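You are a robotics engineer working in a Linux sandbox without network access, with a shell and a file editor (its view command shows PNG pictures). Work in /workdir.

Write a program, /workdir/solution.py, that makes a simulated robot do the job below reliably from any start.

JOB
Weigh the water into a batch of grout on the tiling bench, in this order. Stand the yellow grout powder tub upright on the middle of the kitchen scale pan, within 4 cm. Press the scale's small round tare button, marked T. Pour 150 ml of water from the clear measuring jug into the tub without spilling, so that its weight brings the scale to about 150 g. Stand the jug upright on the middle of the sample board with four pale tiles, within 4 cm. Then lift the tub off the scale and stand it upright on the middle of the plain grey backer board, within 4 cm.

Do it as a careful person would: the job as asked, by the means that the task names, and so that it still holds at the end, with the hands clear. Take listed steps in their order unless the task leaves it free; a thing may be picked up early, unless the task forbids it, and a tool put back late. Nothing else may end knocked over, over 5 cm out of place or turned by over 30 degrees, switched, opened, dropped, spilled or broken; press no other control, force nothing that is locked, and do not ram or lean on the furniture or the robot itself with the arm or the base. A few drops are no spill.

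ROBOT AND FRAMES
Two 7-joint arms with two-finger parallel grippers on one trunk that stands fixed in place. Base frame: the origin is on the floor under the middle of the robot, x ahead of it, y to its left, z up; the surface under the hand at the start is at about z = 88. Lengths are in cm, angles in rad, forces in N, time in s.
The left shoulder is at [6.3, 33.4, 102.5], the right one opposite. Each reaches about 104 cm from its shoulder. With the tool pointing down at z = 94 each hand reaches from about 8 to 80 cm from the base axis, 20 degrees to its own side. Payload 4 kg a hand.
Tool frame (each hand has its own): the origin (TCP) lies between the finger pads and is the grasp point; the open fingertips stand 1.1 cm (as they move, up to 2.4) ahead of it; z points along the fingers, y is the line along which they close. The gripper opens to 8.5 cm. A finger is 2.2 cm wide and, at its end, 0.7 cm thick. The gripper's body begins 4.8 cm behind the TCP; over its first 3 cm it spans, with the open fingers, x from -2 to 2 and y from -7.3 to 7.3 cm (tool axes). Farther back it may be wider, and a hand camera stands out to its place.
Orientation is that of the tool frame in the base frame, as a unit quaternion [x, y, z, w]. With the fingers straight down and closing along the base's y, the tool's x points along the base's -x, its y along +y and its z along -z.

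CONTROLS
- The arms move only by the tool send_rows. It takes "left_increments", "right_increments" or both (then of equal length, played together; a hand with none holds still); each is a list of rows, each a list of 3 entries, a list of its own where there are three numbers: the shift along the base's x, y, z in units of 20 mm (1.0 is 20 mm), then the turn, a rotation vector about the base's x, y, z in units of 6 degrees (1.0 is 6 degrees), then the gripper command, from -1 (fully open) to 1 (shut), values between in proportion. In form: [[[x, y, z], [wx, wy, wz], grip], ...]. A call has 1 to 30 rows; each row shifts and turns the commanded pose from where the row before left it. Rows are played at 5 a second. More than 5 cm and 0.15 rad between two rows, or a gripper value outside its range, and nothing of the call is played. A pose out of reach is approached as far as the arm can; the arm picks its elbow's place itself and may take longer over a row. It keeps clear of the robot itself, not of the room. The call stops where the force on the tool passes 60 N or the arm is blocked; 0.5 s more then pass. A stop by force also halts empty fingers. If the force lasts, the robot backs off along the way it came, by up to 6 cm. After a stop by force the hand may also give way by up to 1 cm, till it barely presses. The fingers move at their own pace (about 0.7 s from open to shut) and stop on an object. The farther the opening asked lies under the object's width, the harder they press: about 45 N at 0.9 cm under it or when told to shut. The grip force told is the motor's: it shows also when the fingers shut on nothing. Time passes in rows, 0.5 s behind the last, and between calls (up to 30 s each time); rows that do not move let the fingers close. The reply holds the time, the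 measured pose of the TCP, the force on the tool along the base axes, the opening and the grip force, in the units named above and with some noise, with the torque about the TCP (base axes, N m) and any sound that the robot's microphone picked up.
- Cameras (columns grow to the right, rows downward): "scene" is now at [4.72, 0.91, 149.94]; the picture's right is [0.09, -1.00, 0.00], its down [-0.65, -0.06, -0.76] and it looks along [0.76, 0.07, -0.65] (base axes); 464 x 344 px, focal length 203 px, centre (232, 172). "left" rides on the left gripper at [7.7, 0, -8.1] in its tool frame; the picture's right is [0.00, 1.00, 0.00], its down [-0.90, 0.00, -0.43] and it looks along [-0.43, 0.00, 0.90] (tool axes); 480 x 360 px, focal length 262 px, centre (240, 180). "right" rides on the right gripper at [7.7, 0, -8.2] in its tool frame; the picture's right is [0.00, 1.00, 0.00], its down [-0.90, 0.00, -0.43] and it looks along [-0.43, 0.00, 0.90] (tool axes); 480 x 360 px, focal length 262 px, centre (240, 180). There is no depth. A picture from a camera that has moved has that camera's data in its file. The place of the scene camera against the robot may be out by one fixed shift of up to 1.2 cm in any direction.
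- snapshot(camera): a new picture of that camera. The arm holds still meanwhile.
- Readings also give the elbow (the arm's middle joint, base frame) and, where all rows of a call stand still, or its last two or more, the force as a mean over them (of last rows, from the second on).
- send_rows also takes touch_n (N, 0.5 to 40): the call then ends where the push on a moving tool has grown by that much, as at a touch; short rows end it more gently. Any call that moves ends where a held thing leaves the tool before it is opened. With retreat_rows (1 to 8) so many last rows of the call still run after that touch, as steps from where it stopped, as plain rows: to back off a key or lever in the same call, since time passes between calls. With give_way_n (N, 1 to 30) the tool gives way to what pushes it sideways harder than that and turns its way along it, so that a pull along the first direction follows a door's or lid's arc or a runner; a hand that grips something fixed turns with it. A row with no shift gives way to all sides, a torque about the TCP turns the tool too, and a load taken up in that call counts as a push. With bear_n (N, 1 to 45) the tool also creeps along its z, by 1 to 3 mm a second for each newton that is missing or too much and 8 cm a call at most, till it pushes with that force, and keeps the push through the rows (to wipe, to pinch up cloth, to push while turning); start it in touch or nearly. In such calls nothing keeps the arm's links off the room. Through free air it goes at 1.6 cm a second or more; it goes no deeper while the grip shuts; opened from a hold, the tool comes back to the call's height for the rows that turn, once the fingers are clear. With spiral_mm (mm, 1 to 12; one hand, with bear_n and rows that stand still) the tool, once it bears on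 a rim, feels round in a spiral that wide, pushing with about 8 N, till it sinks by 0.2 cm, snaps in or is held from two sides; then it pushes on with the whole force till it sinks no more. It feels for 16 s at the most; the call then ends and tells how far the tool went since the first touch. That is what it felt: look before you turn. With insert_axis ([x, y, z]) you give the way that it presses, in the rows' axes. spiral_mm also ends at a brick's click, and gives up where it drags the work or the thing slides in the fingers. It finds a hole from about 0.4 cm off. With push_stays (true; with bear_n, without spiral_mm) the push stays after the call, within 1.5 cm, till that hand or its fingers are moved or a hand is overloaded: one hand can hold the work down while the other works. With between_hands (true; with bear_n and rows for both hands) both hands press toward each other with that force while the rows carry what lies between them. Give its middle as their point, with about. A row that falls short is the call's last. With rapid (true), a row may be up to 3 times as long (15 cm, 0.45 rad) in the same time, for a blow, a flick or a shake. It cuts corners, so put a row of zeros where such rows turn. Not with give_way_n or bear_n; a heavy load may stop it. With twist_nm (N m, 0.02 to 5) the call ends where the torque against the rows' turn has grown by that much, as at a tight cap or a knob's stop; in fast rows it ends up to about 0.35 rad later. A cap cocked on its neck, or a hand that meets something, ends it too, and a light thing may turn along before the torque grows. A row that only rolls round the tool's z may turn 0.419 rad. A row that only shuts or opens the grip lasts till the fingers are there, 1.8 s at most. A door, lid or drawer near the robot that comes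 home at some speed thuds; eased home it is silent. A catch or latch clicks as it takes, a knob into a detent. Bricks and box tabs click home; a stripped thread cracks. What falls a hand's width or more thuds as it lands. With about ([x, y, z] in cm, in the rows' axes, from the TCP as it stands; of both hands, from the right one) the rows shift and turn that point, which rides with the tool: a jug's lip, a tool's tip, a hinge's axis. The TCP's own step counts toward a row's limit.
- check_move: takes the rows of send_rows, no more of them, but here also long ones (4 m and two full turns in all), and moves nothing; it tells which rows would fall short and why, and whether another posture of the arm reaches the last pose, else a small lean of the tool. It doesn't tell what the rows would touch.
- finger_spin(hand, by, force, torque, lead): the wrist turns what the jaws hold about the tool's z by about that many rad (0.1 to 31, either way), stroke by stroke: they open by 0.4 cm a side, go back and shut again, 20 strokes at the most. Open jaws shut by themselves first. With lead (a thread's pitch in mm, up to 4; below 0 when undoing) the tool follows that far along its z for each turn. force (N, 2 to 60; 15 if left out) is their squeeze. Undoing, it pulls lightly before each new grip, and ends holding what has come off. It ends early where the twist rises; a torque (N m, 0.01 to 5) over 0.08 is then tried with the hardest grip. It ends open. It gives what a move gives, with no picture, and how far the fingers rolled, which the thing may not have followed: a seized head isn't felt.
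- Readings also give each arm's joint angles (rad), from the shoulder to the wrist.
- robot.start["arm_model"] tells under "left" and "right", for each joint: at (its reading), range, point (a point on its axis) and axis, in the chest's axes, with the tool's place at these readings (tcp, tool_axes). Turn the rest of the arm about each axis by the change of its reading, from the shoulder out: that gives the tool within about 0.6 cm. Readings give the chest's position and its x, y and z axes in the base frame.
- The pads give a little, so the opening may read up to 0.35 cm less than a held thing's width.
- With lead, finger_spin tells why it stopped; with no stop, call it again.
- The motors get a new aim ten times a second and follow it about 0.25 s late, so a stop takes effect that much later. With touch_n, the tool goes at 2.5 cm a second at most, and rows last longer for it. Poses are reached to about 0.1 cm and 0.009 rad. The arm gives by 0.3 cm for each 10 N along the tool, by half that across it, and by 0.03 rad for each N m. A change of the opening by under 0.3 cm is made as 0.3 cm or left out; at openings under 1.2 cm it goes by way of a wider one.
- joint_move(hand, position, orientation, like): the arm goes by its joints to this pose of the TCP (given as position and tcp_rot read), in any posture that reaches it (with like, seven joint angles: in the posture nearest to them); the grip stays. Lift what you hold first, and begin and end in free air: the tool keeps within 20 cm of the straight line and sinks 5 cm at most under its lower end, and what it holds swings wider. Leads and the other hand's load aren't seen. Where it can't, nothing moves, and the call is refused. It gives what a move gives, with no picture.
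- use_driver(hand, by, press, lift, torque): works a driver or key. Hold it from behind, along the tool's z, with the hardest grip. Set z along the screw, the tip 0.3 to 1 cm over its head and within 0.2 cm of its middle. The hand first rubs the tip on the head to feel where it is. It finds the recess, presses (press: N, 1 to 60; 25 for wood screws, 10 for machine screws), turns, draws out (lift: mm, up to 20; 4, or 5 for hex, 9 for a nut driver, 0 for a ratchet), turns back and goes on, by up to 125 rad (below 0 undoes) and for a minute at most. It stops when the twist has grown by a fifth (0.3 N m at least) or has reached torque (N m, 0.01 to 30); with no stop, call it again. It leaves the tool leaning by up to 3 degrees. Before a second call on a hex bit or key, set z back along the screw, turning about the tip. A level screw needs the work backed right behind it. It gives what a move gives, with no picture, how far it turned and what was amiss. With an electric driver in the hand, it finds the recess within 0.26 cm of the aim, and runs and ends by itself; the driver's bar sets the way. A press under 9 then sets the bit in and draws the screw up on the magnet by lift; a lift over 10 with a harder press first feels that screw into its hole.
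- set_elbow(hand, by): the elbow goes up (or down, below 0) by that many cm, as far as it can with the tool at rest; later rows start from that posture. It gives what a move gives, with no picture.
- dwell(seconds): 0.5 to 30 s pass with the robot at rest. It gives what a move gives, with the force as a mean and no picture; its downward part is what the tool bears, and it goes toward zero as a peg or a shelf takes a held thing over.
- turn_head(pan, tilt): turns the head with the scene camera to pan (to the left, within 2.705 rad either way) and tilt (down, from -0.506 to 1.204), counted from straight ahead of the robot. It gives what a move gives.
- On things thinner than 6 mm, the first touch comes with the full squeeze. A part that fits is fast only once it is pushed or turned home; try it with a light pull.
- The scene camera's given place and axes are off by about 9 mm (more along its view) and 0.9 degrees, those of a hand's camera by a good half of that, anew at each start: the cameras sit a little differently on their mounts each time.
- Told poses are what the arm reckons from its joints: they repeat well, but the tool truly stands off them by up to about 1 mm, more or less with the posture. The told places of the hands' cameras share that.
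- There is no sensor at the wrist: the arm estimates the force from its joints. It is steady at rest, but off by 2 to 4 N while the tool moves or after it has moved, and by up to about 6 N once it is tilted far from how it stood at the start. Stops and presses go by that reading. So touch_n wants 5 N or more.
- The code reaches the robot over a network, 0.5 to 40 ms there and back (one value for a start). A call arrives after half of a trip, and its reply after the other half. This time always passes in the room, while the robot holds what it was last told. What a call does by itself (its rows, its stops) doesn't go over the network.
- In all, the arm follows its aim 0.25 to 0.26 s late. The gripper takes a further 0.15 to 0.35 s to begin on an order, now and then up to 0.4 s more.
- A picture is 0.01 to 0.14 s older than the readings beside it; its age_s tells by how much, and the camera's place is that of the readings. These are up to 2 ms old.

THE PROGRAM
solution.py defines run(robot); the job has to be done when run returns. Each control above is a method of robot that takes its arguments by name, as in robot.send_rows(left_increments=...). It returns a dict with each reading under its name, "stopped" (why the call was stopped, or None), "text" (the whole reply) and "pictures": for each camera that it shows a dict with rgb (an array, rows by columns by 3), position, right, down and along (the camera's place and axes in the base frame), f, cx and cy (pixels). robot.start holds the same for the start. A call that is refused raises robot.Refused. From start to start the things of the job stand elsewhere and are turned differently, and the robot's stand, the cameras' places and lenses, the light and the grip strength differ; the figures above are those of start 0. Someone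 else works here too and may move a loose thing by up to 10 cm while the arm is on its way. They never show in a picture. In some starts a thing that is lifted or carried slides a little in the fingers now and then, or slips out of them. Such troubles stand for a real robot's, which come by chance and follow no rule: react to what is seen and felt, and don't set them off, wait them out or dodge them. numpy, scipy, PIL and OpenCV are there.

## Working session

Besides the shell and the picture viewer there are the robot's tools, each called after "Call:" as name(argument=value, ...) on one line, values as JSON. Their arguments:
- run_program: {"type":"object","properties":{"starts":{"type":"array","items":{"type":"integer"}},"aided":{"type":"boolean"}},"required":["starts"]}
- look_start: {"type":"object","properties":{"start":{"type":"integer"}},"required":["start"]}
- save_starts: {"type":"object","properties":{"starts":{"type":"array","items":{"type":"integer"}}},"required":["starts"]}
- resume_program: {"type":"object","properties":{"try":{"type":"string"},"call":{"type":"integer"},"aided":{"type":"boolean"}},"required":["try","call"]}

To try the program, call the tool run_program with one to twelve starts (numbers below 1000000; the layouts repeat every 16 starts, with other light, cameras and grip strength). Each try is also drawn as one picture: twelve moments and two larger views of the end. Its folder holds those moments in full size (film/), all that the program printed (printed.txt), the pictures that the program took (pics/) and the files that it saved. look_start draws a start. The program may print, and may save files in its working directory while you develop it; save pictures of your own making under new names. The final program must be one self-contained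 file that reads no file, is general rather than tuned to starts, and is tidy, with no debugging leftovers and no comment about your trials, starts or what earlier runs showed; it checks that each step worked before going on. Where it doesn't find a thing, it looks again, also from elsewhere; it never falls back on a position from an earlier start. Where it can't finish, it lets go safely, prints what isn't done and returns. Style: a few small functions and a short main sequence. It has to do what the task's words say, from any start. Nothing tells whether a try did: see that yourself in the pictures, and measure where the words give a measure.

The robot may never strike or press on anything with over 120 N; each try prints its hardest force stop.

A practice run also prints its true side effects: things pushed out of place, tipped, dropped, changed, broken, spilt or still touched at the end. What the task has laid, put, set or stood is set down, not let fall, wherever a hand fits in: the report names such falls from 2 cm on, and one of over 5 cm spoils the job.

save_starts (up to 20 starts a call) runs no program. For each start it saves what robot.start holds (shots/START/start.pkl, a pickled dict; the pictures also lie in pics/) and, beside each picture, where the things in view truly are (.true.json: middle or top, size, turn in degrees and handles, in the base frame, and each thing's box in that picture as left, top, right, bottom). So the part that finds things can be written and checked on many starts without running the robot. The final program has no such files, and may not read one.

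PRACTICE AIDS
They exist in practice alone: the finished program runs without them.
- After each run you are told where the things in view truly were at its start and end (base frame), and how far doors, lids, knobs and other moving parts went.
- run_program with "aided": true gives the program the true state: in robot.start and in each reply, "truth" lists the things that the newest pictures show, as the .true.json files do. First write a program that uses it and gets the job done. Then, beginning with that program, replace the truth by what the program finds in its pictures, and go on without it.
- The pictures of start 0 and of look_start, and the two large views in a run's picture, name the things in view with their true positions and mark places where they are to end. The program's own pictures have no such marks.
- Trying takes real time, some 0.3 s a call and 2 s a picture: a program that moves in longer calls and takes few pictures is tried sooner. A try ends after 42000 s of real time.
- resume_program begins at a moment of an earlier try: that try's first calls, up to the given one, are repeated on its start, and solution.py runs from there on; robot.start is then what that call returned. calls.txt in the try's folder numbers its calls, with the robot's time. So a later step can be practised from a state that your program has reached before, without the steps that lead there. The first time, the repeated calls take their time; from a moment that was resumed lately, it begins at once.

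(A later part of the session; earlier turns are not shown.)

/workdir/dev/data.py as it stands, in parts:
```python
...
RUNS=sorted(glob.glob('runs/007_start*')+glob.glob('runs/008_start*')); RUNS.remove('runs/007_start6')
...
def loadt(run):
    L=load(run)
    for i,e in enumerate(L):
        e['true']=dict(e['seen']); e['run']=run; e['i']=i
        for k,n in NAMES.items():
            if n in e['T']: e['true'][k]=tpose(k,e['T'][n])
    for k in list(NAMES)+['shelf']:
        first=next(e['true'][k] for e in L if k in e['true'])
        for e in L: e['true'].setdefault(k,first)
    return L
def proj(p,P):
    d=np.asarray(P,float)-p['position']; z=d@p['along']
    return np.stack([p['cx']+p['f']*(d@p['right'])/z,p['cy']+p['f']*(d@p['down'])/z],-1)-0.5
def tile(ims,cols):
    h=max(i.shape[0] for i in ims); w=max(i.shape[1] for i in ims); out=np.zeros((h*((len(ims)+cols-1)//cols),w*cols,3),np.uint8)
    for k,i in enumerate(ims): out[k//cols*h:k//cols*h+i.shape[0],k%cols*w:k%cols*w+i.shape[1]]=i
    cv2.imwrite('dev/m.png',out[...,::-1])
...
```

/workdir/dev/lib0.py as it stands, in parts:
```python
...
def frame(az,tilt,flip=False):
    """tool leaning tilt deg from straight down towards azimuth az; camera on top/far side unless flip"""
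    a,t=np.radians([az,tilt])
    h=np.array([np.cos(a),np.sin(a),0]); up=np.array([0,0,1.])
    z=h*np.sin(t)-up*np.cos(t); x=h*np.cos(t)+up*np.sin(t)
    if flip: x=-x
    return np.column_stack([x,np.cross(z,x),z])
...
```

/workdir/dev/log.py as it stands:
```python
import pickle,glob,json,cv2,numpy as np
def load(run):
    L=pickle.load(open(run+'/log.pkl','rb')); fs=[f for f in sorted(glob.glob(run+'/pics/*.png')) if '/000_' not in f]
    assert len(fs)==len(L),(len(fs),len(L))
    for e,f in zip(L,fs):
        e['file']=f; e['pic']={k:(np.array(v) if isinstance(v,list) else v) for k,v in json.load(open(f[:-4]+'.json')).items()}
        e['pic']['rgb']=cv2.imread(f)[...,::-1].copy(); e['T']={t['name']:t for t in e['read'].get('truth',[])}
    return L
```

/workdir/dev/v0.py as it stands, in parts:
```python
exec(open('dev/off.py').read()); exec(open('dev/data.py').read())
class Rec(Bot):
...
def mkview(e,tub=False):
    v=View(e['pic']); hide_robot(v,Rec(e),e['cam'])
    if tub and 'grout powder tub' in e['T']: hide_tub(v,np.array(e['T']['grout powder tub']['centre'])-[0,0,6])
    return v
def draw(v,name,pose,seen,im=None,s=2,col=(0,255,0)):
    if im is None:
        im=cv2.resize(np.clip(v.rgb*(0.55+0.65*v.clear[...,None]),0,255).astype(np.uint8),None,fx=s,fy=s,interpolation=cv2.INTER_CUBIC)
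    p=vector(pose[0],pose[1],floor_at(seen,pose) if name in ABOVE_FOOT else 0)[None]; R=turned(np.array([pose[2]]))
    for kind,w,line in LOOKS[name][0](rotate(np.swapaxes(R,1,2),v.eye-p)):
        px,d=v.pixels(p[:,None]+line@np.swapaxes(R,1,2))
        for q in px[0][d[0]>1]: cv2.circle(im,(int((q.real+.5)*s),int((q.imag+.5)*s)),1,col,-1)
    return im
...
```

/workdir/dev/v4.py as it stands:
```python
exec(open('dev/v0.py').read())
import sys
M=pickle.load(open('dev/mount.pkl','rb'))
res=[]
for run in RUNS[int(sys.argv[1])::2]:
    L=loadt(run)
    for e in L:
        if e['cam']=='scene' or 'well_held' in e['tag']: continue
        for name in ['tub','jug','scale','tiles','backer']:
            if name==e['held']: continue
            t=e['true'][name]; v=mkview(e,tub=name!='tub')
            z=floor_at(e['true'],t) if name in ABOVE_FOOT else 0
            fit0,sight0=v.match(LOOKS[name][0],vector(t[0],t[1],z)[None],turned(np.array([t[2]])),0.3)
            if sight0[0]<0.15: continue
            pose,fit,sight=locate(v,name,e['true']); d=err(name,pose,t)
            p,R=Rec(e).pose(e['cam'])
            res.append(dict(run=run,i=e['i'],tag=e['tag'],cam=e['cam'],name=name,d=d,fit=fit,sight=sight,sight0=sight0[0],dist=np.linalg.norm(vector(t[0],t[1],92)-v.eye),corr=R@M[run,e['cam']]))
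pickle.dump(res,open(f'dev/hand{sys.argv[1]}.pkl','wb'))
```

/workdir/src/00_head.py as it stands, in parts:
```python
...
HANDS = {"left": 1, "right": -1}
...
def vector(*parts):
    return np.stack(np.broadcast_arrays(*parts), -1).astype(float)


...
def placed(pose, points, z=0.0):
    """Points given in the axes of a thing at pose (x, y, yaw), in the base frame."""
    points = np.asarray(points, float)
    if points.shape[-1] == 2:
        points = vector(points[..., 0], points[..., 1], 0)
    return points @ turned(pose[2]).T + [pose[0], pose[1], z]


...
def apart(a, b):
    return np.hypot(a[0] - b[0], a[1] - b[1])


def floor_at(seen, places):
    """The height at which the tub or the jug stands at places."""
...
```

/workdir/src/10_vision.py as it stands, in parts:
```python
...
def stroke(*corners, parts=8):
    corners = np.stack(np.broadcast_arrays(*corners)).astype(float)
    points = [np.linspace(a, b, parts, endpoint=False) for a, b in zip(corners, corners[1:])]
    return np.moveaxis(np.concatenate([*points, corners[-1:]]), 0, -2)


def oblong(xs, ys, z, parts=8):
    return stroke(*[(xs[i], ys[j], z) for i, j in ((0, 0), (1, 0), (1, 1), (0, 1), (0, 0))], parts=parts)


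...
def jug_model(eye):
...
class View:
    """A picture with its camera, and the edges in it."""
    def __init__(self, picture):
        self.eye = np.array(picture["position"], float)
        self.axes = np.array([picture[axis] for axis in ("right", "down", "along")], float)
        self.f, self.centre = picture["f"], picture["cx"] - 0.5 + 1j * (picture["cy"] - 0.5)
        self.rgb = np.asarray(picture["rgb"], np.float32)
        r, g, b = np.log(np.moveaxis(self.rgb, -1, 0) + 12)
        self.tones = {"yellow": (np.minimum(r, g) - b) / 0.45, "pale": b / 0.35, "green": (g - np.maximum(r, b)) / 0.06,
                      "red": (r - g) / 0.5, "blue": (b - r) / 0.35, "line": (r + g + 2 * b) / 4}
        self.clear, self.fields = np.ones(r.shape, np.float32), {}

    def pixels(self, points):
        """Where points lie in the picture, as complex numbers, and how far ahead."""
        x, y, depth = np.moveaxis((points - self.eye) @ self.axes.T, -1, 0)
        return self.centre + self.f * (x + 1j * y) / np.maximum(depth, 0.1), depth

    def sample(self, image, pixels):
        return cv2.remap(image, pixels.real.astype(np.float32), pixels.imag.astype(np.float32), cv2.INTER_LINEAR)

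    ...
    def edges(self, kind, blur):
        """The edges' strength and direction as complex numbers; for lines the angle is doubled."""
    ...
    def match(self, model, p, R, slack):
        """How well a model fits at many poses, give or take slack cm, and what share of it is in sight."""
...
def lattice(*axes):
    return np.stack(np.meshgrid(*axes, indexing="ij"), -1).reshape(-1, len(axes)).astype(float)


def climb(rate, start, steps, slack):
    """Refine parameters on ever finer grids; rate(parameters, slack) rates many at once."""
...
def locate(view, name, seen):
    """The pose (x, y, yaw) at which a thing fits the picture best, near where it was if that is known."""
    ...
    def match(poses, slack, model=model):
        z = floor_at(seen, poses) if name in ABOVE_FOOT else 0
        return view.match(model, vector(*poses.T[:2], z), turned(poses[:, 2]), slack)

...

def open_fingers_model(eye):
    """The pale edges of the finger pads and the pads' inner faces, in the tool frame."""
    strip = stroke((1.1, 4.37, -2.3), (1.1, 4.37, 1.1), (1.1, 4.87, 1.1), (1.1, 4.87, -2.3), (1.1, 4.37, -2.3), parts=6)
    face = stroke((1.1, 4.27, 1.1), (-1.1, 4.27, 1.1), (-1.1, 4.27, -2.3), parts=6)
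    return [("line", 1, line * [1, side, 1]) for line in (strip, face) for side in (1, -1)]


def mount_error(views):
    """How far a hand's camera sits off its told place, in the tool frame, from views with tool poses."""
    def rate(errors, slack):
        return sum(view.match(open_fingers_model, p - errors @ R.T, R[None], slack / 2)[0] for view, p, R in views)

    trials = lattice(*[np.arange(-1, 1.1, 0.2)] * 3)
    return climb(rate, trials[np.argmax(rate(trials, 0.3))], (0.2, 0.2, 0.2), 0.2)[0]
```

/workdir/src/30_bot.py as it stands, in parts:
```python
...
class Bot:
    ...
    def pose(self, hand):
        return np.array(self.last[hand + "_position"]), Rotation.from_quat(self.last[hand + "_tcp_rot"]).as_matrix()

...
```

```bash
cd /workdir && python3 - <<'EOF'
s=open('dev/data.py').read()
s=s.replace("e['run']=run; e['i']=i\n","e['run']=run; e['i']=i\n        if 'held' not in e: e['held']=(('tub' if e['tag'].startswith('stand_tub') else 'jug') if any(w in e['tag'] for w in('lift','deliver','pour')) else None); e['tag']+='/well_held' if ('lift' in e['tag'] or 'offset' in e) else ''\n")
open('dev/data.py','w').write(s)
EOF
time (OMP_NUM_THREADS=1 python3 dev/v4.py 0 & OMP_NUM_THREADS=1 python3 dev/v4.py 1; wait) 2>&1 | tail
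cat > dev/v5.py <<'EOF'
import pickle,numpy as np,collections
np.set_printoptions(precision=2,suppress=True,linewidth=170)
R=pickle.load(open('dev/hand0.pkl','rb'))+pickle.load(open('dev/hand1.pkl','rb'))
for name in ['tub','jug','scale','tiles','backer']:
    for lo,hi in((0.15,.3),(.3,.5),(.5,.75),(.75,1.1)):
        rs=[r for r in R if r['name']==name and lo<=r['sight0']<hi]
        if not rs: continue
        d=np.array([r['d'] for r in rs]); e=np.hypot(*d.T[:2]); f=np.array([r['fit'] for r in rs]); good=e<2.5
        print(name,lo,len(rs),'bad',(~good).sum(),'mean',d[good].mean(0),'sd',d[good].std(0),'fit good',np.percentile(f[good],[2,10,50]),'bad',np.percentile(f[~good],[50,100]) if (~good).any() else '')
EOF
python3 dev/v5.py
```

```text
tub 0.15 13 bad 2 mean [-0.19 -0.05  0.  ] sd [0.41 0.77 0.  ] fit good [0.37 0.4  0.52] bad [0.28 0.31]
tub 0.3 116 bad 2 mean [-0.3  -0.06  0.  ] sd [0.39 0.44 0.  ] fit good [0.41 0.44 0.54] bad [0.38 0.43]
tub 0.5 88 bad 3 mean [-0.2   0.21  0.  ] sd [0.46 0.69 0.  ] fit good [0.23 0.34 0.5 ] bad [0.42 0.53]
tub 0.75 131 bad 2 mean [-0.03 -0.01  0.  ] sd [0.42 0.54 0.  ] fit good [0.28 0.36 0.48] bad [0.29 0.33]
jug 0.15 16 bad 0 mean [-0.14  0.3  43.94] sd [ 0.49  0.75 70.61] fit good [0.57 0.58 0.68] bad 
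jug 0.3 20 bad 2 mean [ 0.08 -0.2  17.87] sd [  0.51   0.37 104.64] fit good [0.46 0.5  0.62] bad [0.61 0.69]
jug 0.5 87 bad 1 mean [-0.   -0.02  5.24] sd [ 0.36  0.43 25.5 ] fit good [0.42 0.47 0.55] bad [0.5 0.5]
jug 0.75 64 bad 0 mean [-0.    0.03 -1.29] sd [ 0.34  0.34 34.07] fit good [0.41 0.44 0.54] bad 
scale 0.15 32 bad 2 mean [-0.1   0.09  0.11] sd [0.53 0.77 4.3 ] fit good [0.58 0.7  0.75] bad [0.69 0.71]
scale 0.3 26 bad 6 mean [-0.03 -0.2   0.75] sd [0.39 0.44 1.85] fit good [0.52 0.62 0.72] bad [0.31 0.34]
scale 0.5 41 bad 7 mean [ 0.12 -0.22  0.77] sd [0.34 0.44 3.23] fit good [0.38 0.57 0.68] bad [0.31 0.35]
scale 0.75 223 bad 0 mean [-0.03  0.03  0.33] sd [0.35 0.55 0.86] fit good [0.48 0.54 0.68] bad 
tiles 0.15 43 bad 3 mean [-0.08  0.12 -1.27] sd [0.47 0.55 8.43] fit good [0.44 0.49 0.75] bad [0.53 0.6 ]
tiles 0.3 50 bad 2 mean [-0.02  0.3  -0.03] sd [0.52 0.76 1.11] fit good [0.58 0.62 0.73] bad [0.54 0.58]
tiles 0.5 22 bad 0 mean [-0.17  0.05  0.14] sd [0.26 0.53 0.46] fit good [0.63 0.64 0.73] bad 
tiles 0.75 6 bad 0 mean [-0.05 -0.18  0.32] sd [0.41 0.71 0.95] fit good [0.58 0.62 0.71] bad 
backer 0.15 70 bad 12 mean [-0.35  0.03  0.  ] sd [0.6  0.6  2.24] fit good [0.58 0.65 0.83] bad [0.81 0.9 ]
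backer 0.3 83 bad 9 mean [-0.24  0.04  0.07] sd [0.55 0.54 1.05] fit good [0.37 0.55 0.74] bad [0.75 0.82]
backer 0.5 70 bad 3 mean [-0.18 -0.03  0.09] sd [0.57 0.57 0.67] fit good [0.39 0.51 0.66] bad [0.42 0.44]
backer 0.75 74 bad 7 mean [-0.03 -0.18 -0.06] sd [0.56 0.81 0.57] fit good [0.43 0.52 0.68] bad [0.66 0.76]
real	1m20.433s
user	2m26.876s
sys	0m0.485s
```

```bash
cd /workdir && cat > dev/v6.py <<'EOF'
import pickle,numpy as np,collections
np.set_printoptions(precision=2,suppress=True,linewidth=170)
R=pickle.load(open('dev/hand0.pkl','rb'))+pickle.load(open('dev/hand1.pkl','rb'))
G=collections.defaultdict(list)
for r in R:
    t=r['tag']
    if r['name']=='jug' and ('grip_jug/take_hold' in t or 'turn_jug/take_hold' in t or 'inspect' in t and r['cam']=='left' and r['dist']<48) or r['name']=='tub' and t=='stand_tub/take_hold' or r['name']=='scale' and ('tare' in t or t=='add_water/grip_jug/inspect' and r['cam']=='right') or r['name']=='tub' and r['cam']=='right' and t in('tare','add_water/grip_jug/inspect'):
        G[r['name'],t.replace('add_water/','').replace('stand_jug/',''),r['dist']<24].append(r)
for k in sorted(G):
    rs=G[k]; d=np.array([r['d'] for r in rs]); c=np.array([r['corr'] for r in rs]); e=np.hypot(*d.T[:2])
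    print(k,len(rs),'dist %.0f'%np.mean([r['dist'] for r in rs]),'sight',np.percentile([r['sight0'] for r in rs],[0,50]),'err',np.percentile(e,[50,90,100]),'corr',np.percentile(np.hypot(*(d+c).T[:2]),[50,90,100]),'yaw',np.percentile(abs(d[:,2]),[50,90,100]))
for r in R:
    if r['name']=='jug' and r['sight0']>0.5 and abs(r['d'][2])>12: print(r['run'][5:],r['i'],r['tag'],r['d'],round(r['dist']),round(r['fit'],2))
EOF
python3 dev/v6.py
```

```text
('jug', 'grip_jug/inspect', np.False_) 4 dist 35 sight [0.74 0.97] err [0.72 0.76 0.77] corr [0.27 0.46 0.52] yaw [0.95 2.05 2.5 ]
('jug', 'grip_jug/inspect/observe/<genexpr>', np.False_) 7 dist 35 sight [0.78 1.  ] err [0.2  0.55 0.61] corr [0.49 0.9  1.14] yaw [0.6 0.6 0.6]
('jug', 'grip_jug/take_hold', np.False_) 9 dist 34 sight [0.69 0.74] err [0.77 0.92 0.94] corr [0.31 0.64 1.03] yaw [0.6 2.5 2.5]
('jug', 'grip_jug/take_hold', np.True_) 9 dist 23 sight [0.56 0.61] err [0.63 0.92 1.05] corr [0.23 0.75 0.78] yaw [1.2  3.68 5.6 ]
('jug', 'grip_jug/take_hold/observe/<genexpr>', np.False_) 18 dist 33 sight [0.64 0.72] err [0.35 0.6  0.83] corr [0.75 2.12 2.22] yaw [1.   2.47 3.2 ]
('jug', 'grip_jug/take_hold/observe/<genexpr>', np.True_) 14 dist 23 sight [0.51 0.59] err [0.35 0.73 0.81] corr [0.64 1.59 2.23] yaw [ 1.65  4.43 10.6 ]
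('jug', 'grip_jug/turn_jug/take_hold/observe/<genexpr>', np.False_) 11 dist 32 sight [0.71 0.77] err [0.38 0.7  0.74] corr [0.59 1.27 1.34] yaw [0.6 1.9 2.5]
('jug', 'grip_jug/turn_jug/take_hold/observe/<genexpr>', np.True_) 1 dist 24 sight [0.72 0.72] err [0.45 0.45 0.45] corr [1.07 1.07 1.07] yaw [0. 0. 0.]
('jug', 'inspect', np.False_) 5 dist 35 sight [1. 1.] err [0.59 0.74 0.81] corr [0.17 0.38 0.44] yaw [0.6  1.26 1.5 ]
('jug', 'inspect/observe/<genexpr>', np.False_) 8 dist 35 sight [0.88 1.  ] err [0.43 0.55 0.59] corr [0.45 1.18 2.08] yaw [  0.7   54.68 178.3 ]
('scale', 'grip_jug/inspect', np.False_) 11 dist 32 sight [0.17 0.83] err [0.4  0.75 0.79] corr [0.35 0.59 0.61] yaw [0.6 0.6 1.2]
('scale', 'grip_jug/inspect', np.True_) 1 dist 24 sight [0.81 0.81] err [0.13 0.13 0.13] corr [0.3 0.3 0.3] yaw [0. 0. 0.]
('scale', 'tare', np.False_) 18 dist 32 sight [0.7  0.89] err [0.33 1.04 1.08] corr [0.33 0.8  0.87] yaw [0.  0.6 1.9]
('scale', 'tare', np.True_) 3 dist 24 sight [0.75 0.77] err [0.69 0.69 0.69] corr [0.39 0.47 0.49] yaw [1.2 1.2 1.2]
('scale', 'tare/observe/<genexpr>', np.False_) 33 dist 32 sight [0.71 0.88] err [0.48 0.68 0.99] corr [0.53 1.15 1.55] yaw [0.6 1.2 1.9]
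('scale', 'tare/observe/<genexpr>', np.True_) 3 dist 24 sight [0.74 0.76] err [0.36 0.55 0.6 ] corr [1.28 1.58 1.66] yaw [0.6  1.08 1.2 ]
('tub', 'grip_jug/inspect', np.False_) 11 dist 32 sight [0.35 0.41] err [0.68 0.96 1.01] corr [0.53 0.71 0.81] yaw [0. 0. 0.]
('tub', 'grip_jug/inspect', np.True_) 1 dist 23 sight [0.4 0.4] err [0.31 0.31 0.31] corr [0.35 0.35 0.35] yaw [0. 0. 0.]
('tub', 'stand_tub/take_hold', np.False_) 18 dist 30 sight [0.62 0.8 ] err [0.64 0.99 1.31] corr [0.45 0.71 2.38] yaw [0. 0. 0.]
('tub', 'stand_tub/take_hold', np.True_) 10 dist 21 sight [0.56 0.68] err [0.44 1.35 4.97] corr [0.3  1.11 6.16] yaw [0. 0. 0.]
('tub', 'tare', np.False_) 15 dist 33 sight [0.16 0.42] err [0.56 1.02 1.24] corr [0.39 0.76 0.88] yaw [0. 0. 0.]
007_start0 13 tare [  0.25  -0.53 118.3 ] 47 0.68
007_start0 15 tare [  0.06  -0.29 118.9 ] 47 0.71
008_start15 19 tare/observe/<genexpr> [ -0.34   0.94 117.1 ] 43 0.57
008_start15 21 tare/observe/<genexpr> [  0.04   1.   119.  ] 42 0.58
008_start29 2 inspect/observe/<genexpr> [ -0.34  -0.31 178.3 ] 35 0.45
008_start29 67 stand_jug/grip_jug/inspect/observe/<genexpr> [   0.02   -0.28 -112.2 ] 35 0.44
008_start9 23 tare/observe/<genexpr> [ -0.1   -0.19 -20.  ] 45 0.7
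008_start9 25 tare/observe/<genexpr> [ -0.12  -0.31 -20.6 ] 45 0.72
007_start4 2 inspect [  -0.59   -0.18 -130.1 ] 35 0.49
007_start4 17 add_water/grip_jug/inspect [ -0.46  -0.21 -92.2 ] 35 0.42
007_start4 37 stand_tub/take_hold [ 0.58  0.42 67.  ] 77 0.46
008_start10 66 stand_tub/take_hold/observe/<genexpr> [  0.6    9.92 -85.8 ] 80 0.5
008_start3 27 tare/observe/<genexpr> [-0.21  0.66 30.1 ] 40 0.46
```

```bash
cd /workdir && cat > dev/v7.py <<'EOF'
exec(open('dev/v0.py').read())
R=pickle.load(open('dev/hand0.pkl','rb'))+pickle.load(open('dev/hand1.pkl','rb'))
M=pickle.load(open('dev/mount.pkl','rb'))
# fit the true 6-DoF camera error per run and hand from well-seen things
out={}
for run in RUNS:
    L=loadt(run); line=[]
    for h in HANDS:
        items=[]
        for r in R:
            if r['run']==run and r['cam']==h and r['sight0']>0.5 and np.hypot(*r['d'][:2])<2 and r['name'] in('jug','scale','tiles','backer','tub'):
                e=L[r['i']]; t=e['true'][r['name']]; z={'jug':97,'tub':95}.get(r['name'],89.8); p,Rt=Rec(e).pose(h)
                P=vector(t[0]+r['d'][0],t[1]+r['d'][1],z); Q=vector(t[0],t[1],z)
                if r['name']=='scale': P=placed(t+r['d'],(-8,-1),z); Q=placed(t,(-8,-1),z)
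                items.append((e['pic']['position'],Rt,P,Q))
        from scipy.optimize import least_squares
        def res(x):
            o=[]
            for eye,Rt,P,Q in items:
                ray=Rotation.from_rotvec(Rt@np.radians(x[3:])).apply(P-eye); e2=eye+Rt@x[:3]
                o+=list((e2+ray*(Q[2]-e2[2])/ray[2]-Q)[:2]/0.2)
            return np.array(o+list(x[:3]/0.4)+list(x[3:]/0.4))
        s=least_squares(res,np.zeros(6),loss='soft_l1'); out[run,h]=s.x
        line.append(f"{h[0]} n{len(items):2d} {s.x} rms {0.2*np.sqrt(np.mean(s.fun[:-6]**2)):.2f} M{M[run,h]}")
    print(run[5:].replace('start',''),*line)
pickle.dump(out,open('dev/truemount.pkl','wb'))
EOF
python3 dev/v7.py | sed 's/  */ /g; s/ 0\./ ./g; s/-0\./-./g'
```

```text
007_0 l n21 [ .55 .53 -.01 .27 .13 .15] rms .17 M[0.15 .4 .35] r n15 [ .08 .43 -.13 .44 -.34 -.44] rms .36 M[-.04 .15 .06]
007_1 l n18 [ .28 .47 -.26 -.28 .34 .08] rms .18 M[ .19 .49 -.01] r n13 [ .08 .74 .25 .07 -.14 -.54] rms .39 M[-.22 .79 1.34]
007_2 l n15 [-.31 .23 -.68 .08 -.3 -.03] rms .28 M[-.31 .17 -.15] r n14 [ .1 -.09 -.28 -.26 -.01 .22] rms .18 M[ .15 -.17 .06]
007_4 l n16 [ .36 .2 .06 .44 .18 -.27] rms .15 M[0.25 .21 .31] r n16 [-.29 .03 .19 -.16 .18 -.53] rms .24 M[-.34 .03 .79]
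007_5 l n30 [ .69 -.45 .1 -.24 -.1 .15] rms .23 M[ .39 -.55 .5 ] r n16 [-.02 .25 .17 -.88 .14 .22] rms .27 M[0.01 .36 .76]
007_7 l n16 [-.01 .07 -.44 -.14 -.26 .25] rms .18 M[-.13 .1 -.19] r n15 [ .11 .16 -.36 -.47 .15 .04] rms .14 M[0.11 .3 .26]
007_8 l n28 [-.12 -.13 -.33 -.12 -.29 -.28] rms .24 M[-.46 -.16 .37] r n20 [-.2 -.16 .03 -.2 -.12 .05] rms .16 M[-.2 -.18 .29]
008_10 l n24 [ .02 -.27 .09 -.11 .06 .02] rms .28 M[-.21 -.15 .66] r n14 [ .26 -.36 .3 .3 -.19 .14] rms .50 M[ .19 -.27 .66]
008_101 l n22 [0.07 .19 .11 .54 .07 .22] rms .29 M[-.38 -.51 .86] r n28 [ .25 .18 -.02 .59 .32 .48] rms .24 M[ 1.13 -.93 -.45]
008_11 l n18 [ .77 -.01 -.56 -.28 -.28 .38] rms .21 M[ .47 -.1 -.42] r n12 [-.1 .04 -.32 .03 .34 -.06] rms .18 M[-.22 -. .24]
008_12 l n28 [-.15 .27 -.6 .31 .03 .12] rms .21 M[-.19 .11 -.24] r n17 [-.14 .02 -.31 -.13 -.08 .12] rms .10 M[-.34 -.08 .08]
008_14 l n23 [ .13 .23 -.9 .4 -.36 -.13] rms .18 M[-.06 .3 -.41] r n14 [ .17 .16 .2 .02 -.01 -.17] rms .12 M[0.01 .25 1.06]
008_15 l n17 [-.19 .5 .21 .39 .16 -.22] rms .28 M[-.41 .41 .95] r n26 [-.03 -.33 -.08 .37 .39 .41] rms .14 M[-.08 -.62 .39]
008_204 l n40 [ .17 -.2 -.01 -.08 -.28 .12] rms .16 M[ .29 -1.1 -1.18] r n20 [-.13 .08 -.19 -.26 .31 .1 ] rms .15 M[-.13 -.35 .39]
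008_29 l n30 [ .12 -.29 -.06 .56 -.03 -.16] rms .17 M[-1.34 -1.34 -1.34] r n22 [-.19 .09 -.02 -.19 .2 .23] rms .18 M[-1.27 -.9 -.51]
008_3 l n20 [-.07 -.03 -.37 .01 .14 .23] rms .19 M[-.24 -.27 .06] r n19 [-.32 -.01 .29 -.01 .28 .34] rms .16 M[-.35 -.21 .89]
008_318 l n23 [-.29 .2 .13 .11 -.15 .23] rms .31 M[-.64 .02 .96] r n13 [ .07 -.06 .02 .14 .1 .13] rms .15 M[-.99 .4 -1.04]
008_6 l n25 [-.16 -.18 .02 -.08 -.35 .41] rms .33 M[-.35 -.4 .67] r n23 [-.18 .38 .01 -.16 .04 .16] rms .15 M[-.1 .23 .19]
008_9 l n28 [-.09 .28 .13 -.04 .34 .05] rms .50 M[0.13 .22 .52] r n17 [-.25 .17 .05 .58 -.18 -.3 ] rms .23 M[-.53 .01 1.08]
```

```bash
cd /workdir
cat > dev/v8.py <<'EOF'
exec(open('dev/v0.py').read())
TM=pickle.load(open('dev/truemount.pkl','rb'))
ims=[]
for run in RUNS:
    L=loadt(run)
    for h in HANDS:
        es=[e for e in L if e['cam']==h and e['read'][h+'_opening']>8.4]
        if not es: continue
        e=es[0]; p,R=Rec(e).pose(h); m=TM[run,h]
        v=View(e['pic']); v.eye=v.eye+R@m[:3]; v.axes=Rotation.from_rotvec(R@np.radians(m[3:])).apply(v.axes)
        s=40; Y,Z=np.meshgrid(np.arange(3,7,1/s),np.arange(3,-3,-1/s)); out=[]
        for side in(-1,1):
            px,_=v.pixels(p+vector(1.1,side*Y,Z)@R.T); im=np.clip(v.sample(v.rgb,px)*1.6,0,255).astype(np.uint8)
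            for y in(4.37,4.87): im[::4,int((y-3)*s)]=(255,0,0)
            for z in(1.1,-2.3): im[int((3-z)*s),::4]=(0,255,0)
            out.append(im[:,::side])
        ims.append(np.hstack(out))
print(len(ims)); tile(ims[:15],5)
EOF
python3 dev/v8.py
```

```text
19
```

View /workdir/dev/m.png

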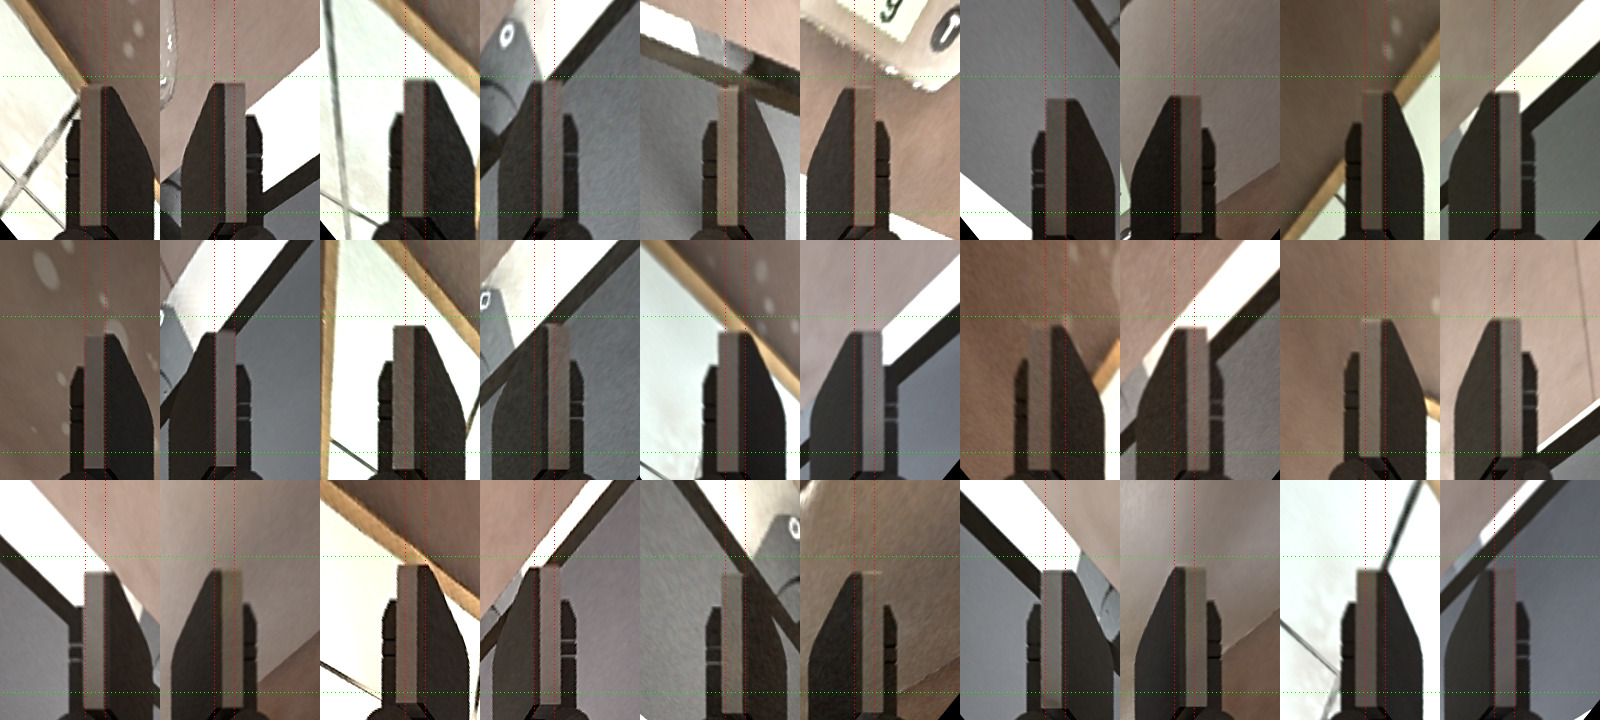

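```bash
cd /workdir && python3 - <<'EOF'
s=open('src/10_vision.py').read()
a=s.index('def open_fingers_model')
s=s[:a]+'''def open_fingers_model(eye):
    """The edges of the open fingers and their pads, in the tool frame."""
    pad = oblong((4.3, 4.83), (-2.65, 0.75), 1.1, 6)[:, [2, 0, 1]]
    back = stroke((1.1, 4.83, 0.75), (1.1, 5.05, 0.75), (1.1, 6.0, -1.05), parts=5)
    face = stroke((1.1, 4.3, 0.75), (-1.1, 4.3, 0.75), (-1.1, 4.3, -2.65), parts=6)
    return [("line", 1, line * [1, side, 1]) for line in (pad, back, face) for side in (1, -1)]


def mount_error(views):
    """How far a hand's camera sits off its told place, in the tool frame, from views with tool poses."""
    def rate(errors, slack):
        fits = [view.match(open_fingers_model, p - errors @ R.T, R[None], slack / 2)[0] for view, p, R in views]
        return np.mean(fits, 0) - 0.03 * (errors ** 2).sum(1)

    trials = lattice(*[np.arange(-1, 1.1, 0.2)] * 3)
    return climb(rate, trials[np.argmax(rate(trials, 0.3))], (0.2, 0.2, 0.2), 0.2)[0]
'''
open('src/10_vision.py','w').write(s)
EOF
cat > dev/v3.py <<'EOF'
exec(open('dev/v0.py').read())
M={}; TM=pickle.load(open('dev/truemount.pkl','rb')); D=[];S=[]
for run in RUNS:
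    L=loadt(run); n=int(run.split('start')[1])
    for h in HANDS:
        st=pickle.load(open(f"shots/{n%16}/start.pkl",'rb'))
        pic={k:v for k,v in json.load(open(f'{run}/pics/000_{h}.json')).items()}; pic['rgb']=cv2.imread(f'{run}/pics/000_{h}.png')[...,::-1]
        R=Rotation.from_quat(st[h+'_tcp_rot']).as_matrix()
        e=next(e for e in L if e['cam']==h); p1,R1=Rec(e).pose(h); at=R1.T@(e['pic']['position']-p1)
        p=np.array(pic['position'])-R@at
        vs=[(View(pic),p,R)]+[(View(e['pic']),*Rec(e).pose(h)) for e in L if e['cam']==h and e['read'][h+'_opening']>8.4][:1]
        m=M[run,h]=mount_error(vs); D.append(m-TM[run,h][:3])
        if len(vs)>1: S.append(mount_error(vs[:1])-mount_error(vs[1:]))
        if n in(0,29): print(n,h,at)
D=np.array(D); S=np.array(S); print('vs truth',D.mean(0),D.std(0),abs(D).max(0)); print('repeat',S.std(0),abs(S).max(0))
A=np.array([[.81,0,.58],[0,1,0],[-.58,0,.81]]); print('ray axes',(D@A.T).mean(0),(D@A.T).std(0),(S@A.T).std(0))
pickle.dump(M,open('dev/mount.pkl','wb'))
R=pickle.load(open('dev/hand0.pkl','rb'))+pickle.load(open('dev/hand1.pkl','rb'))
Ls={run:loadt(run) for run in RUNS}
import collections; G=collections.defaultdict(list)
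for r in R:
    t=r['tag']; e=Ls[r['run']][r['i']]
    if r['dist']<40 and r['sight0']>0.5 and (r['name']=='jug' and ('jug/take_hold' in t) or r['name']=='tub' and t.startswith('stand_tub/take_hold') or r['name']=='scale' and 'tare' in t):
        p,Rt=Rec(e).pose(e['cam']); c=Rt@M[r['run'],r['cam']]; tr=e['true'][r['name']]
        P=vector(*(tr+r['d'])[:2],{'jug':97,'tub':95}.get(r['name'],89.8)); ray=P-e['pic']['position']
        G[r['name'],r['dist']<26].append((np.hypot(*r['d'][:2]),np.hypot(*(r['d']+c-ray*c[2]/ray[2])[:2])))
for k in sorted(G): print(k,len(G[k]),np.percentile(G[k],[50,90,100],axis=0).T.ravel())
EOF
python3 dev/v3.py
```

```text
0 left [ 7.57  0.02 -8.14]
0 right [ 7.7   0.01 -8.25]
29 left [ 7.66  0.02 -8.12]
29 right [ 7.75 -0.02 -8.2 ]
vs truth [-0.15 -0.04  0.21] [0.14 0.11 0.19] [0.48 0.38 0.69]
repeat [0.03 0.03 0.15] [0.06 0.05 0.46]
ray axes [ 0.   -0.04  0.25] [0.12 0.11 0.21] [0.09 0.03 0.13]
('jug', np.False_) 35 [0.42 0.82 0.94 0.26 0.52 0.67]
('jug', np.True_) 27 [0.38 0.87 1.05 0.32 0.5  0.67]
('scale', np.False_) 38 [0.39 0.77 1.04 0.26 0.39 0.63]
('scale', np.True_) 19 [0.46 0.75 1.08 0.29 0.54 0.57]
('tub', np.False_) 40 [0.52 0.84 1.31 0.3  0.57 1.76]
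('tub', np.True_) 38 [0.42 0.81 4.97 0.27 0.54 5.4 ]
```

```bash
cd /workdir && cat > dev/v9.py <<'EOF'
exec(open('dev/v0.py').read())
R=pickle.load(open('dev/hand0.pkl','rb'))+pickle.load(open('dev/hand1.pkl','rb'))
name=sys.argv[1]; rs=[r for r in R if r['name']==name and r['sight0']>float(sys.argv[2]) and np.hypot(*r['d'][:2])>float(sys.argv[3])]
ims=[]; Ls={}; last=None
for r in rs:
    if (r['run'],r['tag'])==last: continue
    last=(r['run'],r['tag'])
    L=Ls.setdefault(r['run'],None) or loadt(r['run']); Ls[r['run']]=L; e=L[r['i']]; v=mkview(e,name!='tub'); t=e['true'][name]
    im=draw(v,name,t+r['d'],e['true'],s=1,col=(255,0,0)); im=draw(v,name,t,e['true'],im,s=1)
    cv2.putText(im,f"{r['run'][9:]} {r['i']} {r['tag'][:22]} f{r['fit']:.2f} s{r['sight']:.2f}",(3,14),0,0.5,(255,255,0)); ims.append(im)
print(len(ims)); tile(ims[:12],4)
EOF
python3 dev/v9.py tub 0.3 1.7
```

```text
13
```

View /workdir/dev/m.png

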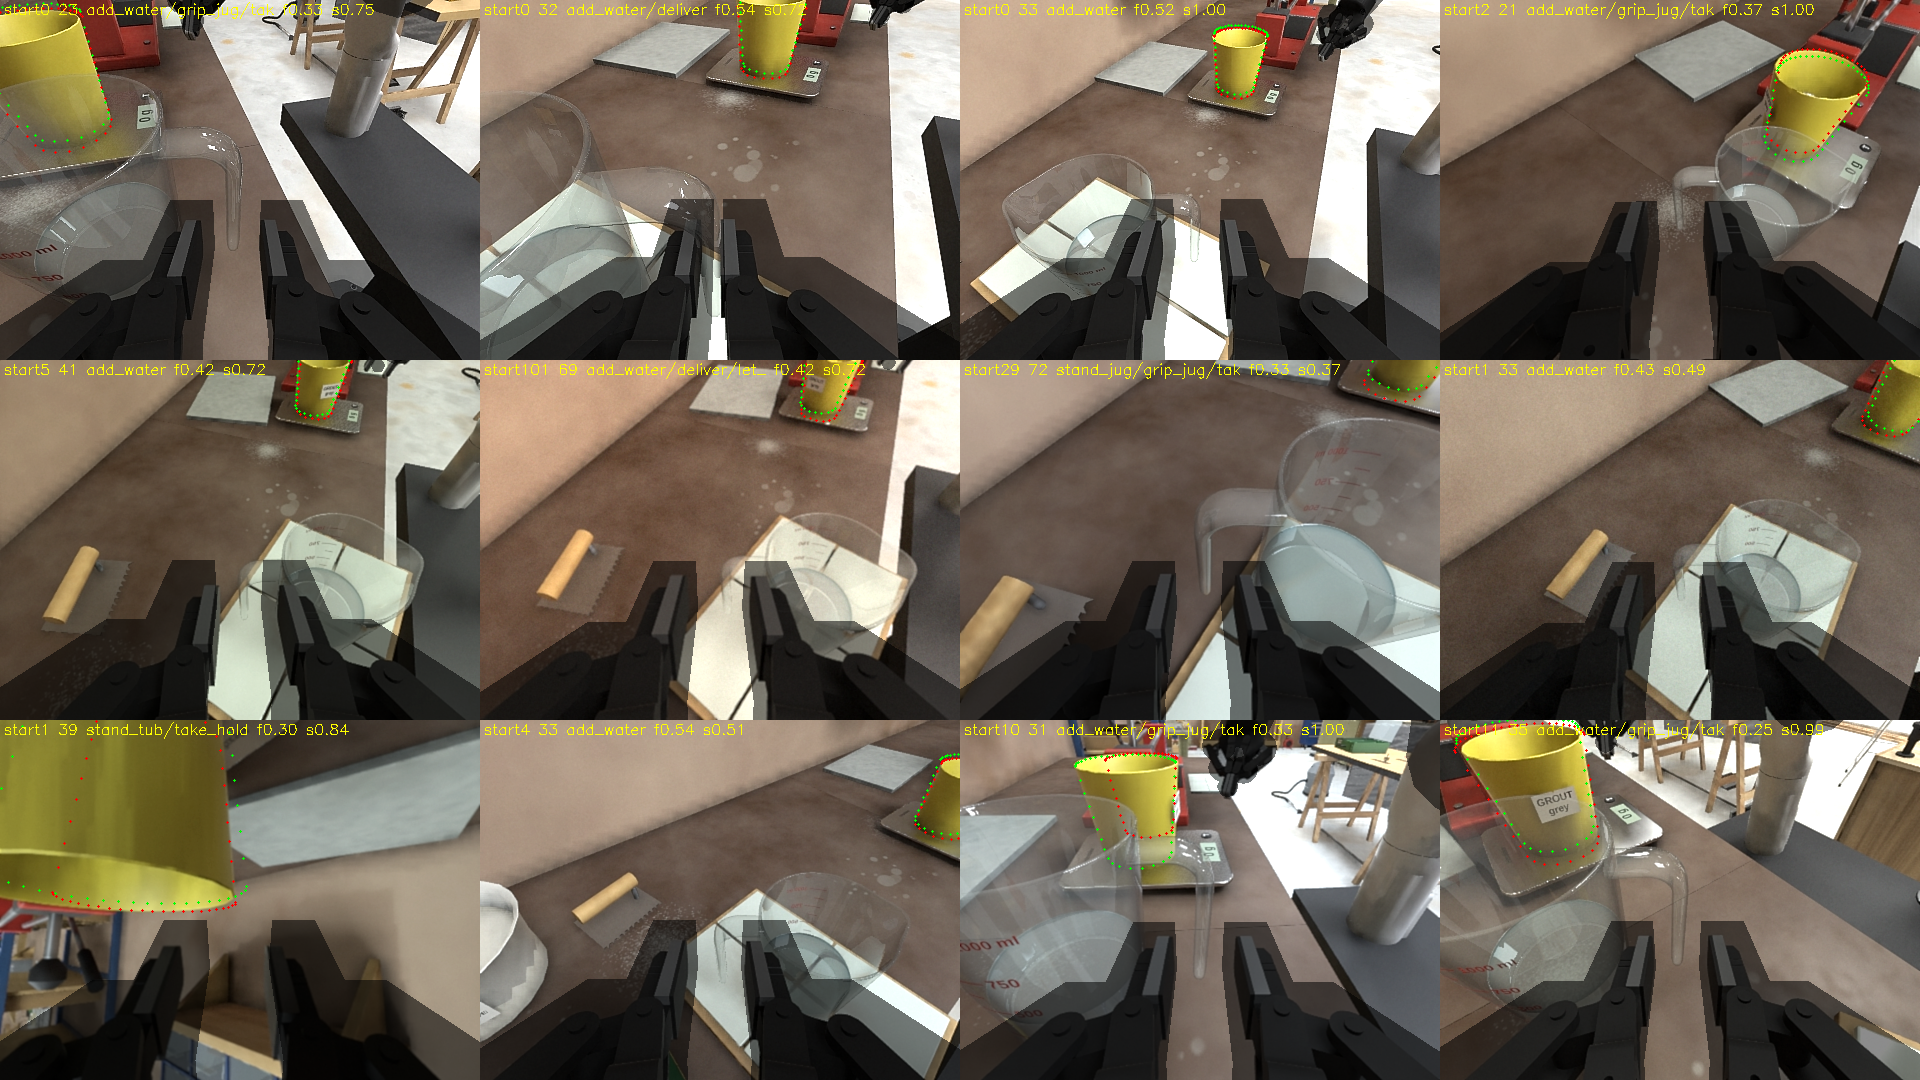

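```bash
cd /workdir && cat > dev/v10.py <<'EOF'
exec(open('dev/v0.py').read())
ims=[]
for run,i in [('008_start29',2),('008_start29',67),('007_start4',2),('007_start4',17),('008_start9',23),('008_start3',27),('008_start15',19),('008_start3',2)]:
    e=loadt('runs/'+run)[i]; v=mkview(e,True); t=e['true']['jug']; pose,fit,sight=locate(v,'jug',e['true'])
    im=draw(v,'jug',pose,e['true'],s=2,col=(255,0,0)); im=draw(v,'jug',t,e['true'],im,s=2)
    c=(proj(e['pic'],[t[0],t[1],96])*2).astype(int); im=cv2.getRectSubPix(im,(460,460),(float(c[0]),float(c[1])))
    cv2.putText(im,f"{run} {i} f{fit:.2f} s{sight:.2f}",(3,14),0,0.5,(255,255,0)); ims.append(im)
tile(ims,4)
EOF
python3 dev/v10.py
```

```text
(no output)
```

View /workdir/dev/m.png

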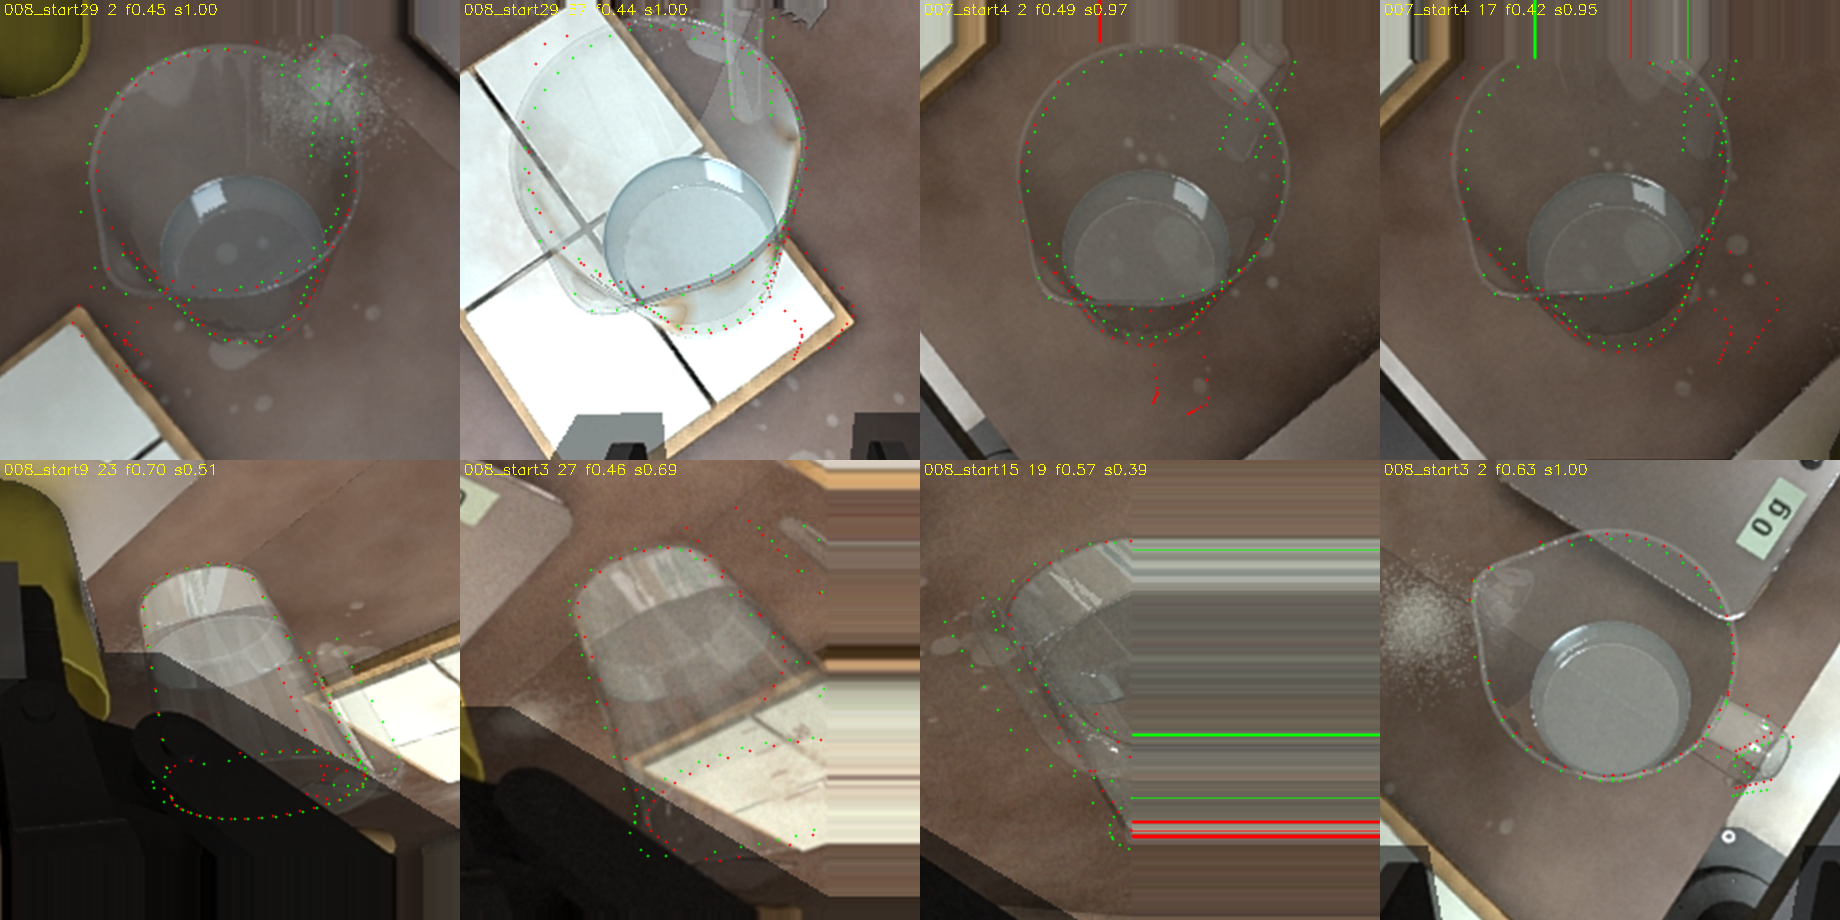

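```bash
cd /workdir && cat >> dev/v0.py <<'EOF'
TM=pickle.load(open('dev/truemount.pkl','rb'))
def truecam(v,e):
    p,R=Rec(e).pose(e['cam']); m=TM[e['run'],e['cam']]; v.eye=v.eye+R@m[:3]; v.axes=Rotation.from_rotvec(R@np.radians(m[3:])).apply(v.axes); return v
EOF
cat > dev/v11.py <<'EOF'
exec(open('dev/v0.py').read())
s=36; X,Y=np.meshgrid(np.arange(-12,10,1/s),np.arange(8,-8,-1/s)); acc={14.5:[],13:[]}; side=[]
U,Z=np.meshgrid(np.arange(-12,10,1/s),np.arange(16,0,-1/s))
for run in RUNS:
    for e in loadt(run):
        if e['cam']=='scene' or e['held'] or not('inspect' in e['tag'] or 'jug/take_hold' in e['tag']): continue
        t=e['true']['jug']; v=truecam(mkview(e),e); z0=floor_at(e['true'],t)
        if apart(v.eye,t)>30: continue
        g=abs(v.edges('line',1)@[1,1j]).astype(np.float32)
        for z in acc:
            px,_=v.pixels(placed(t,vector(X,Y,z),z0)); acc[z].append((v.sample(g*v.clear,px),v.sample(v.clear,px)))
        if 'grip_jug/take_hold' in e['tag']:
            px,_=v.pixels(placed(t,vector(U,0,Z),z0)); side.append((v.sample(g*v.clear,px),v.sample(v.clear,px)))
ims=[]
for k,a in list(acc.items())+[('side',side)]:
    a=np.array(a); m=a[:,0].sum(0)/(a[:,1].sum(0)+1); im=cv2.cvtColor(np.clip((m-0.15)*480,0,255).astype(np.uint8),cv2.COLOR_GRAY2RGB)
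    for x in range(-12,10,2): im[::6,int((x+12)*s)]=(255,0,0)
    for y in range(0,16,2): im[y*s,::6]=(255,0,0)
    if k==14.5:
        for q in jug_model(np.array([[0,0,40.]]))[0][2]: cv2.circle(im,(int((q[0]+12)*s),int((8-q[1])*s)),2,(0,255,0),-1)
    if k=='side':
        for q in HANDLE: cv2.circle(im,(int((q[0]+12)*s),int((16-q[2])*s)),2,(0,255,0),-1)
    ims.append(im)
print(len(acc[13]),len(side)); tile(ims,2)
EOF
python3 dev/v11.py
```

```text
112 50src/10_vision.py:23: RuntimeWarning: divide by zero encountered in divide
  half = np.degrees(np.arccos(np.minimum((foot + (rim - foot) * eye[:, 2] / height) / np.hypot(*eye.T[:2]), 1)))
```

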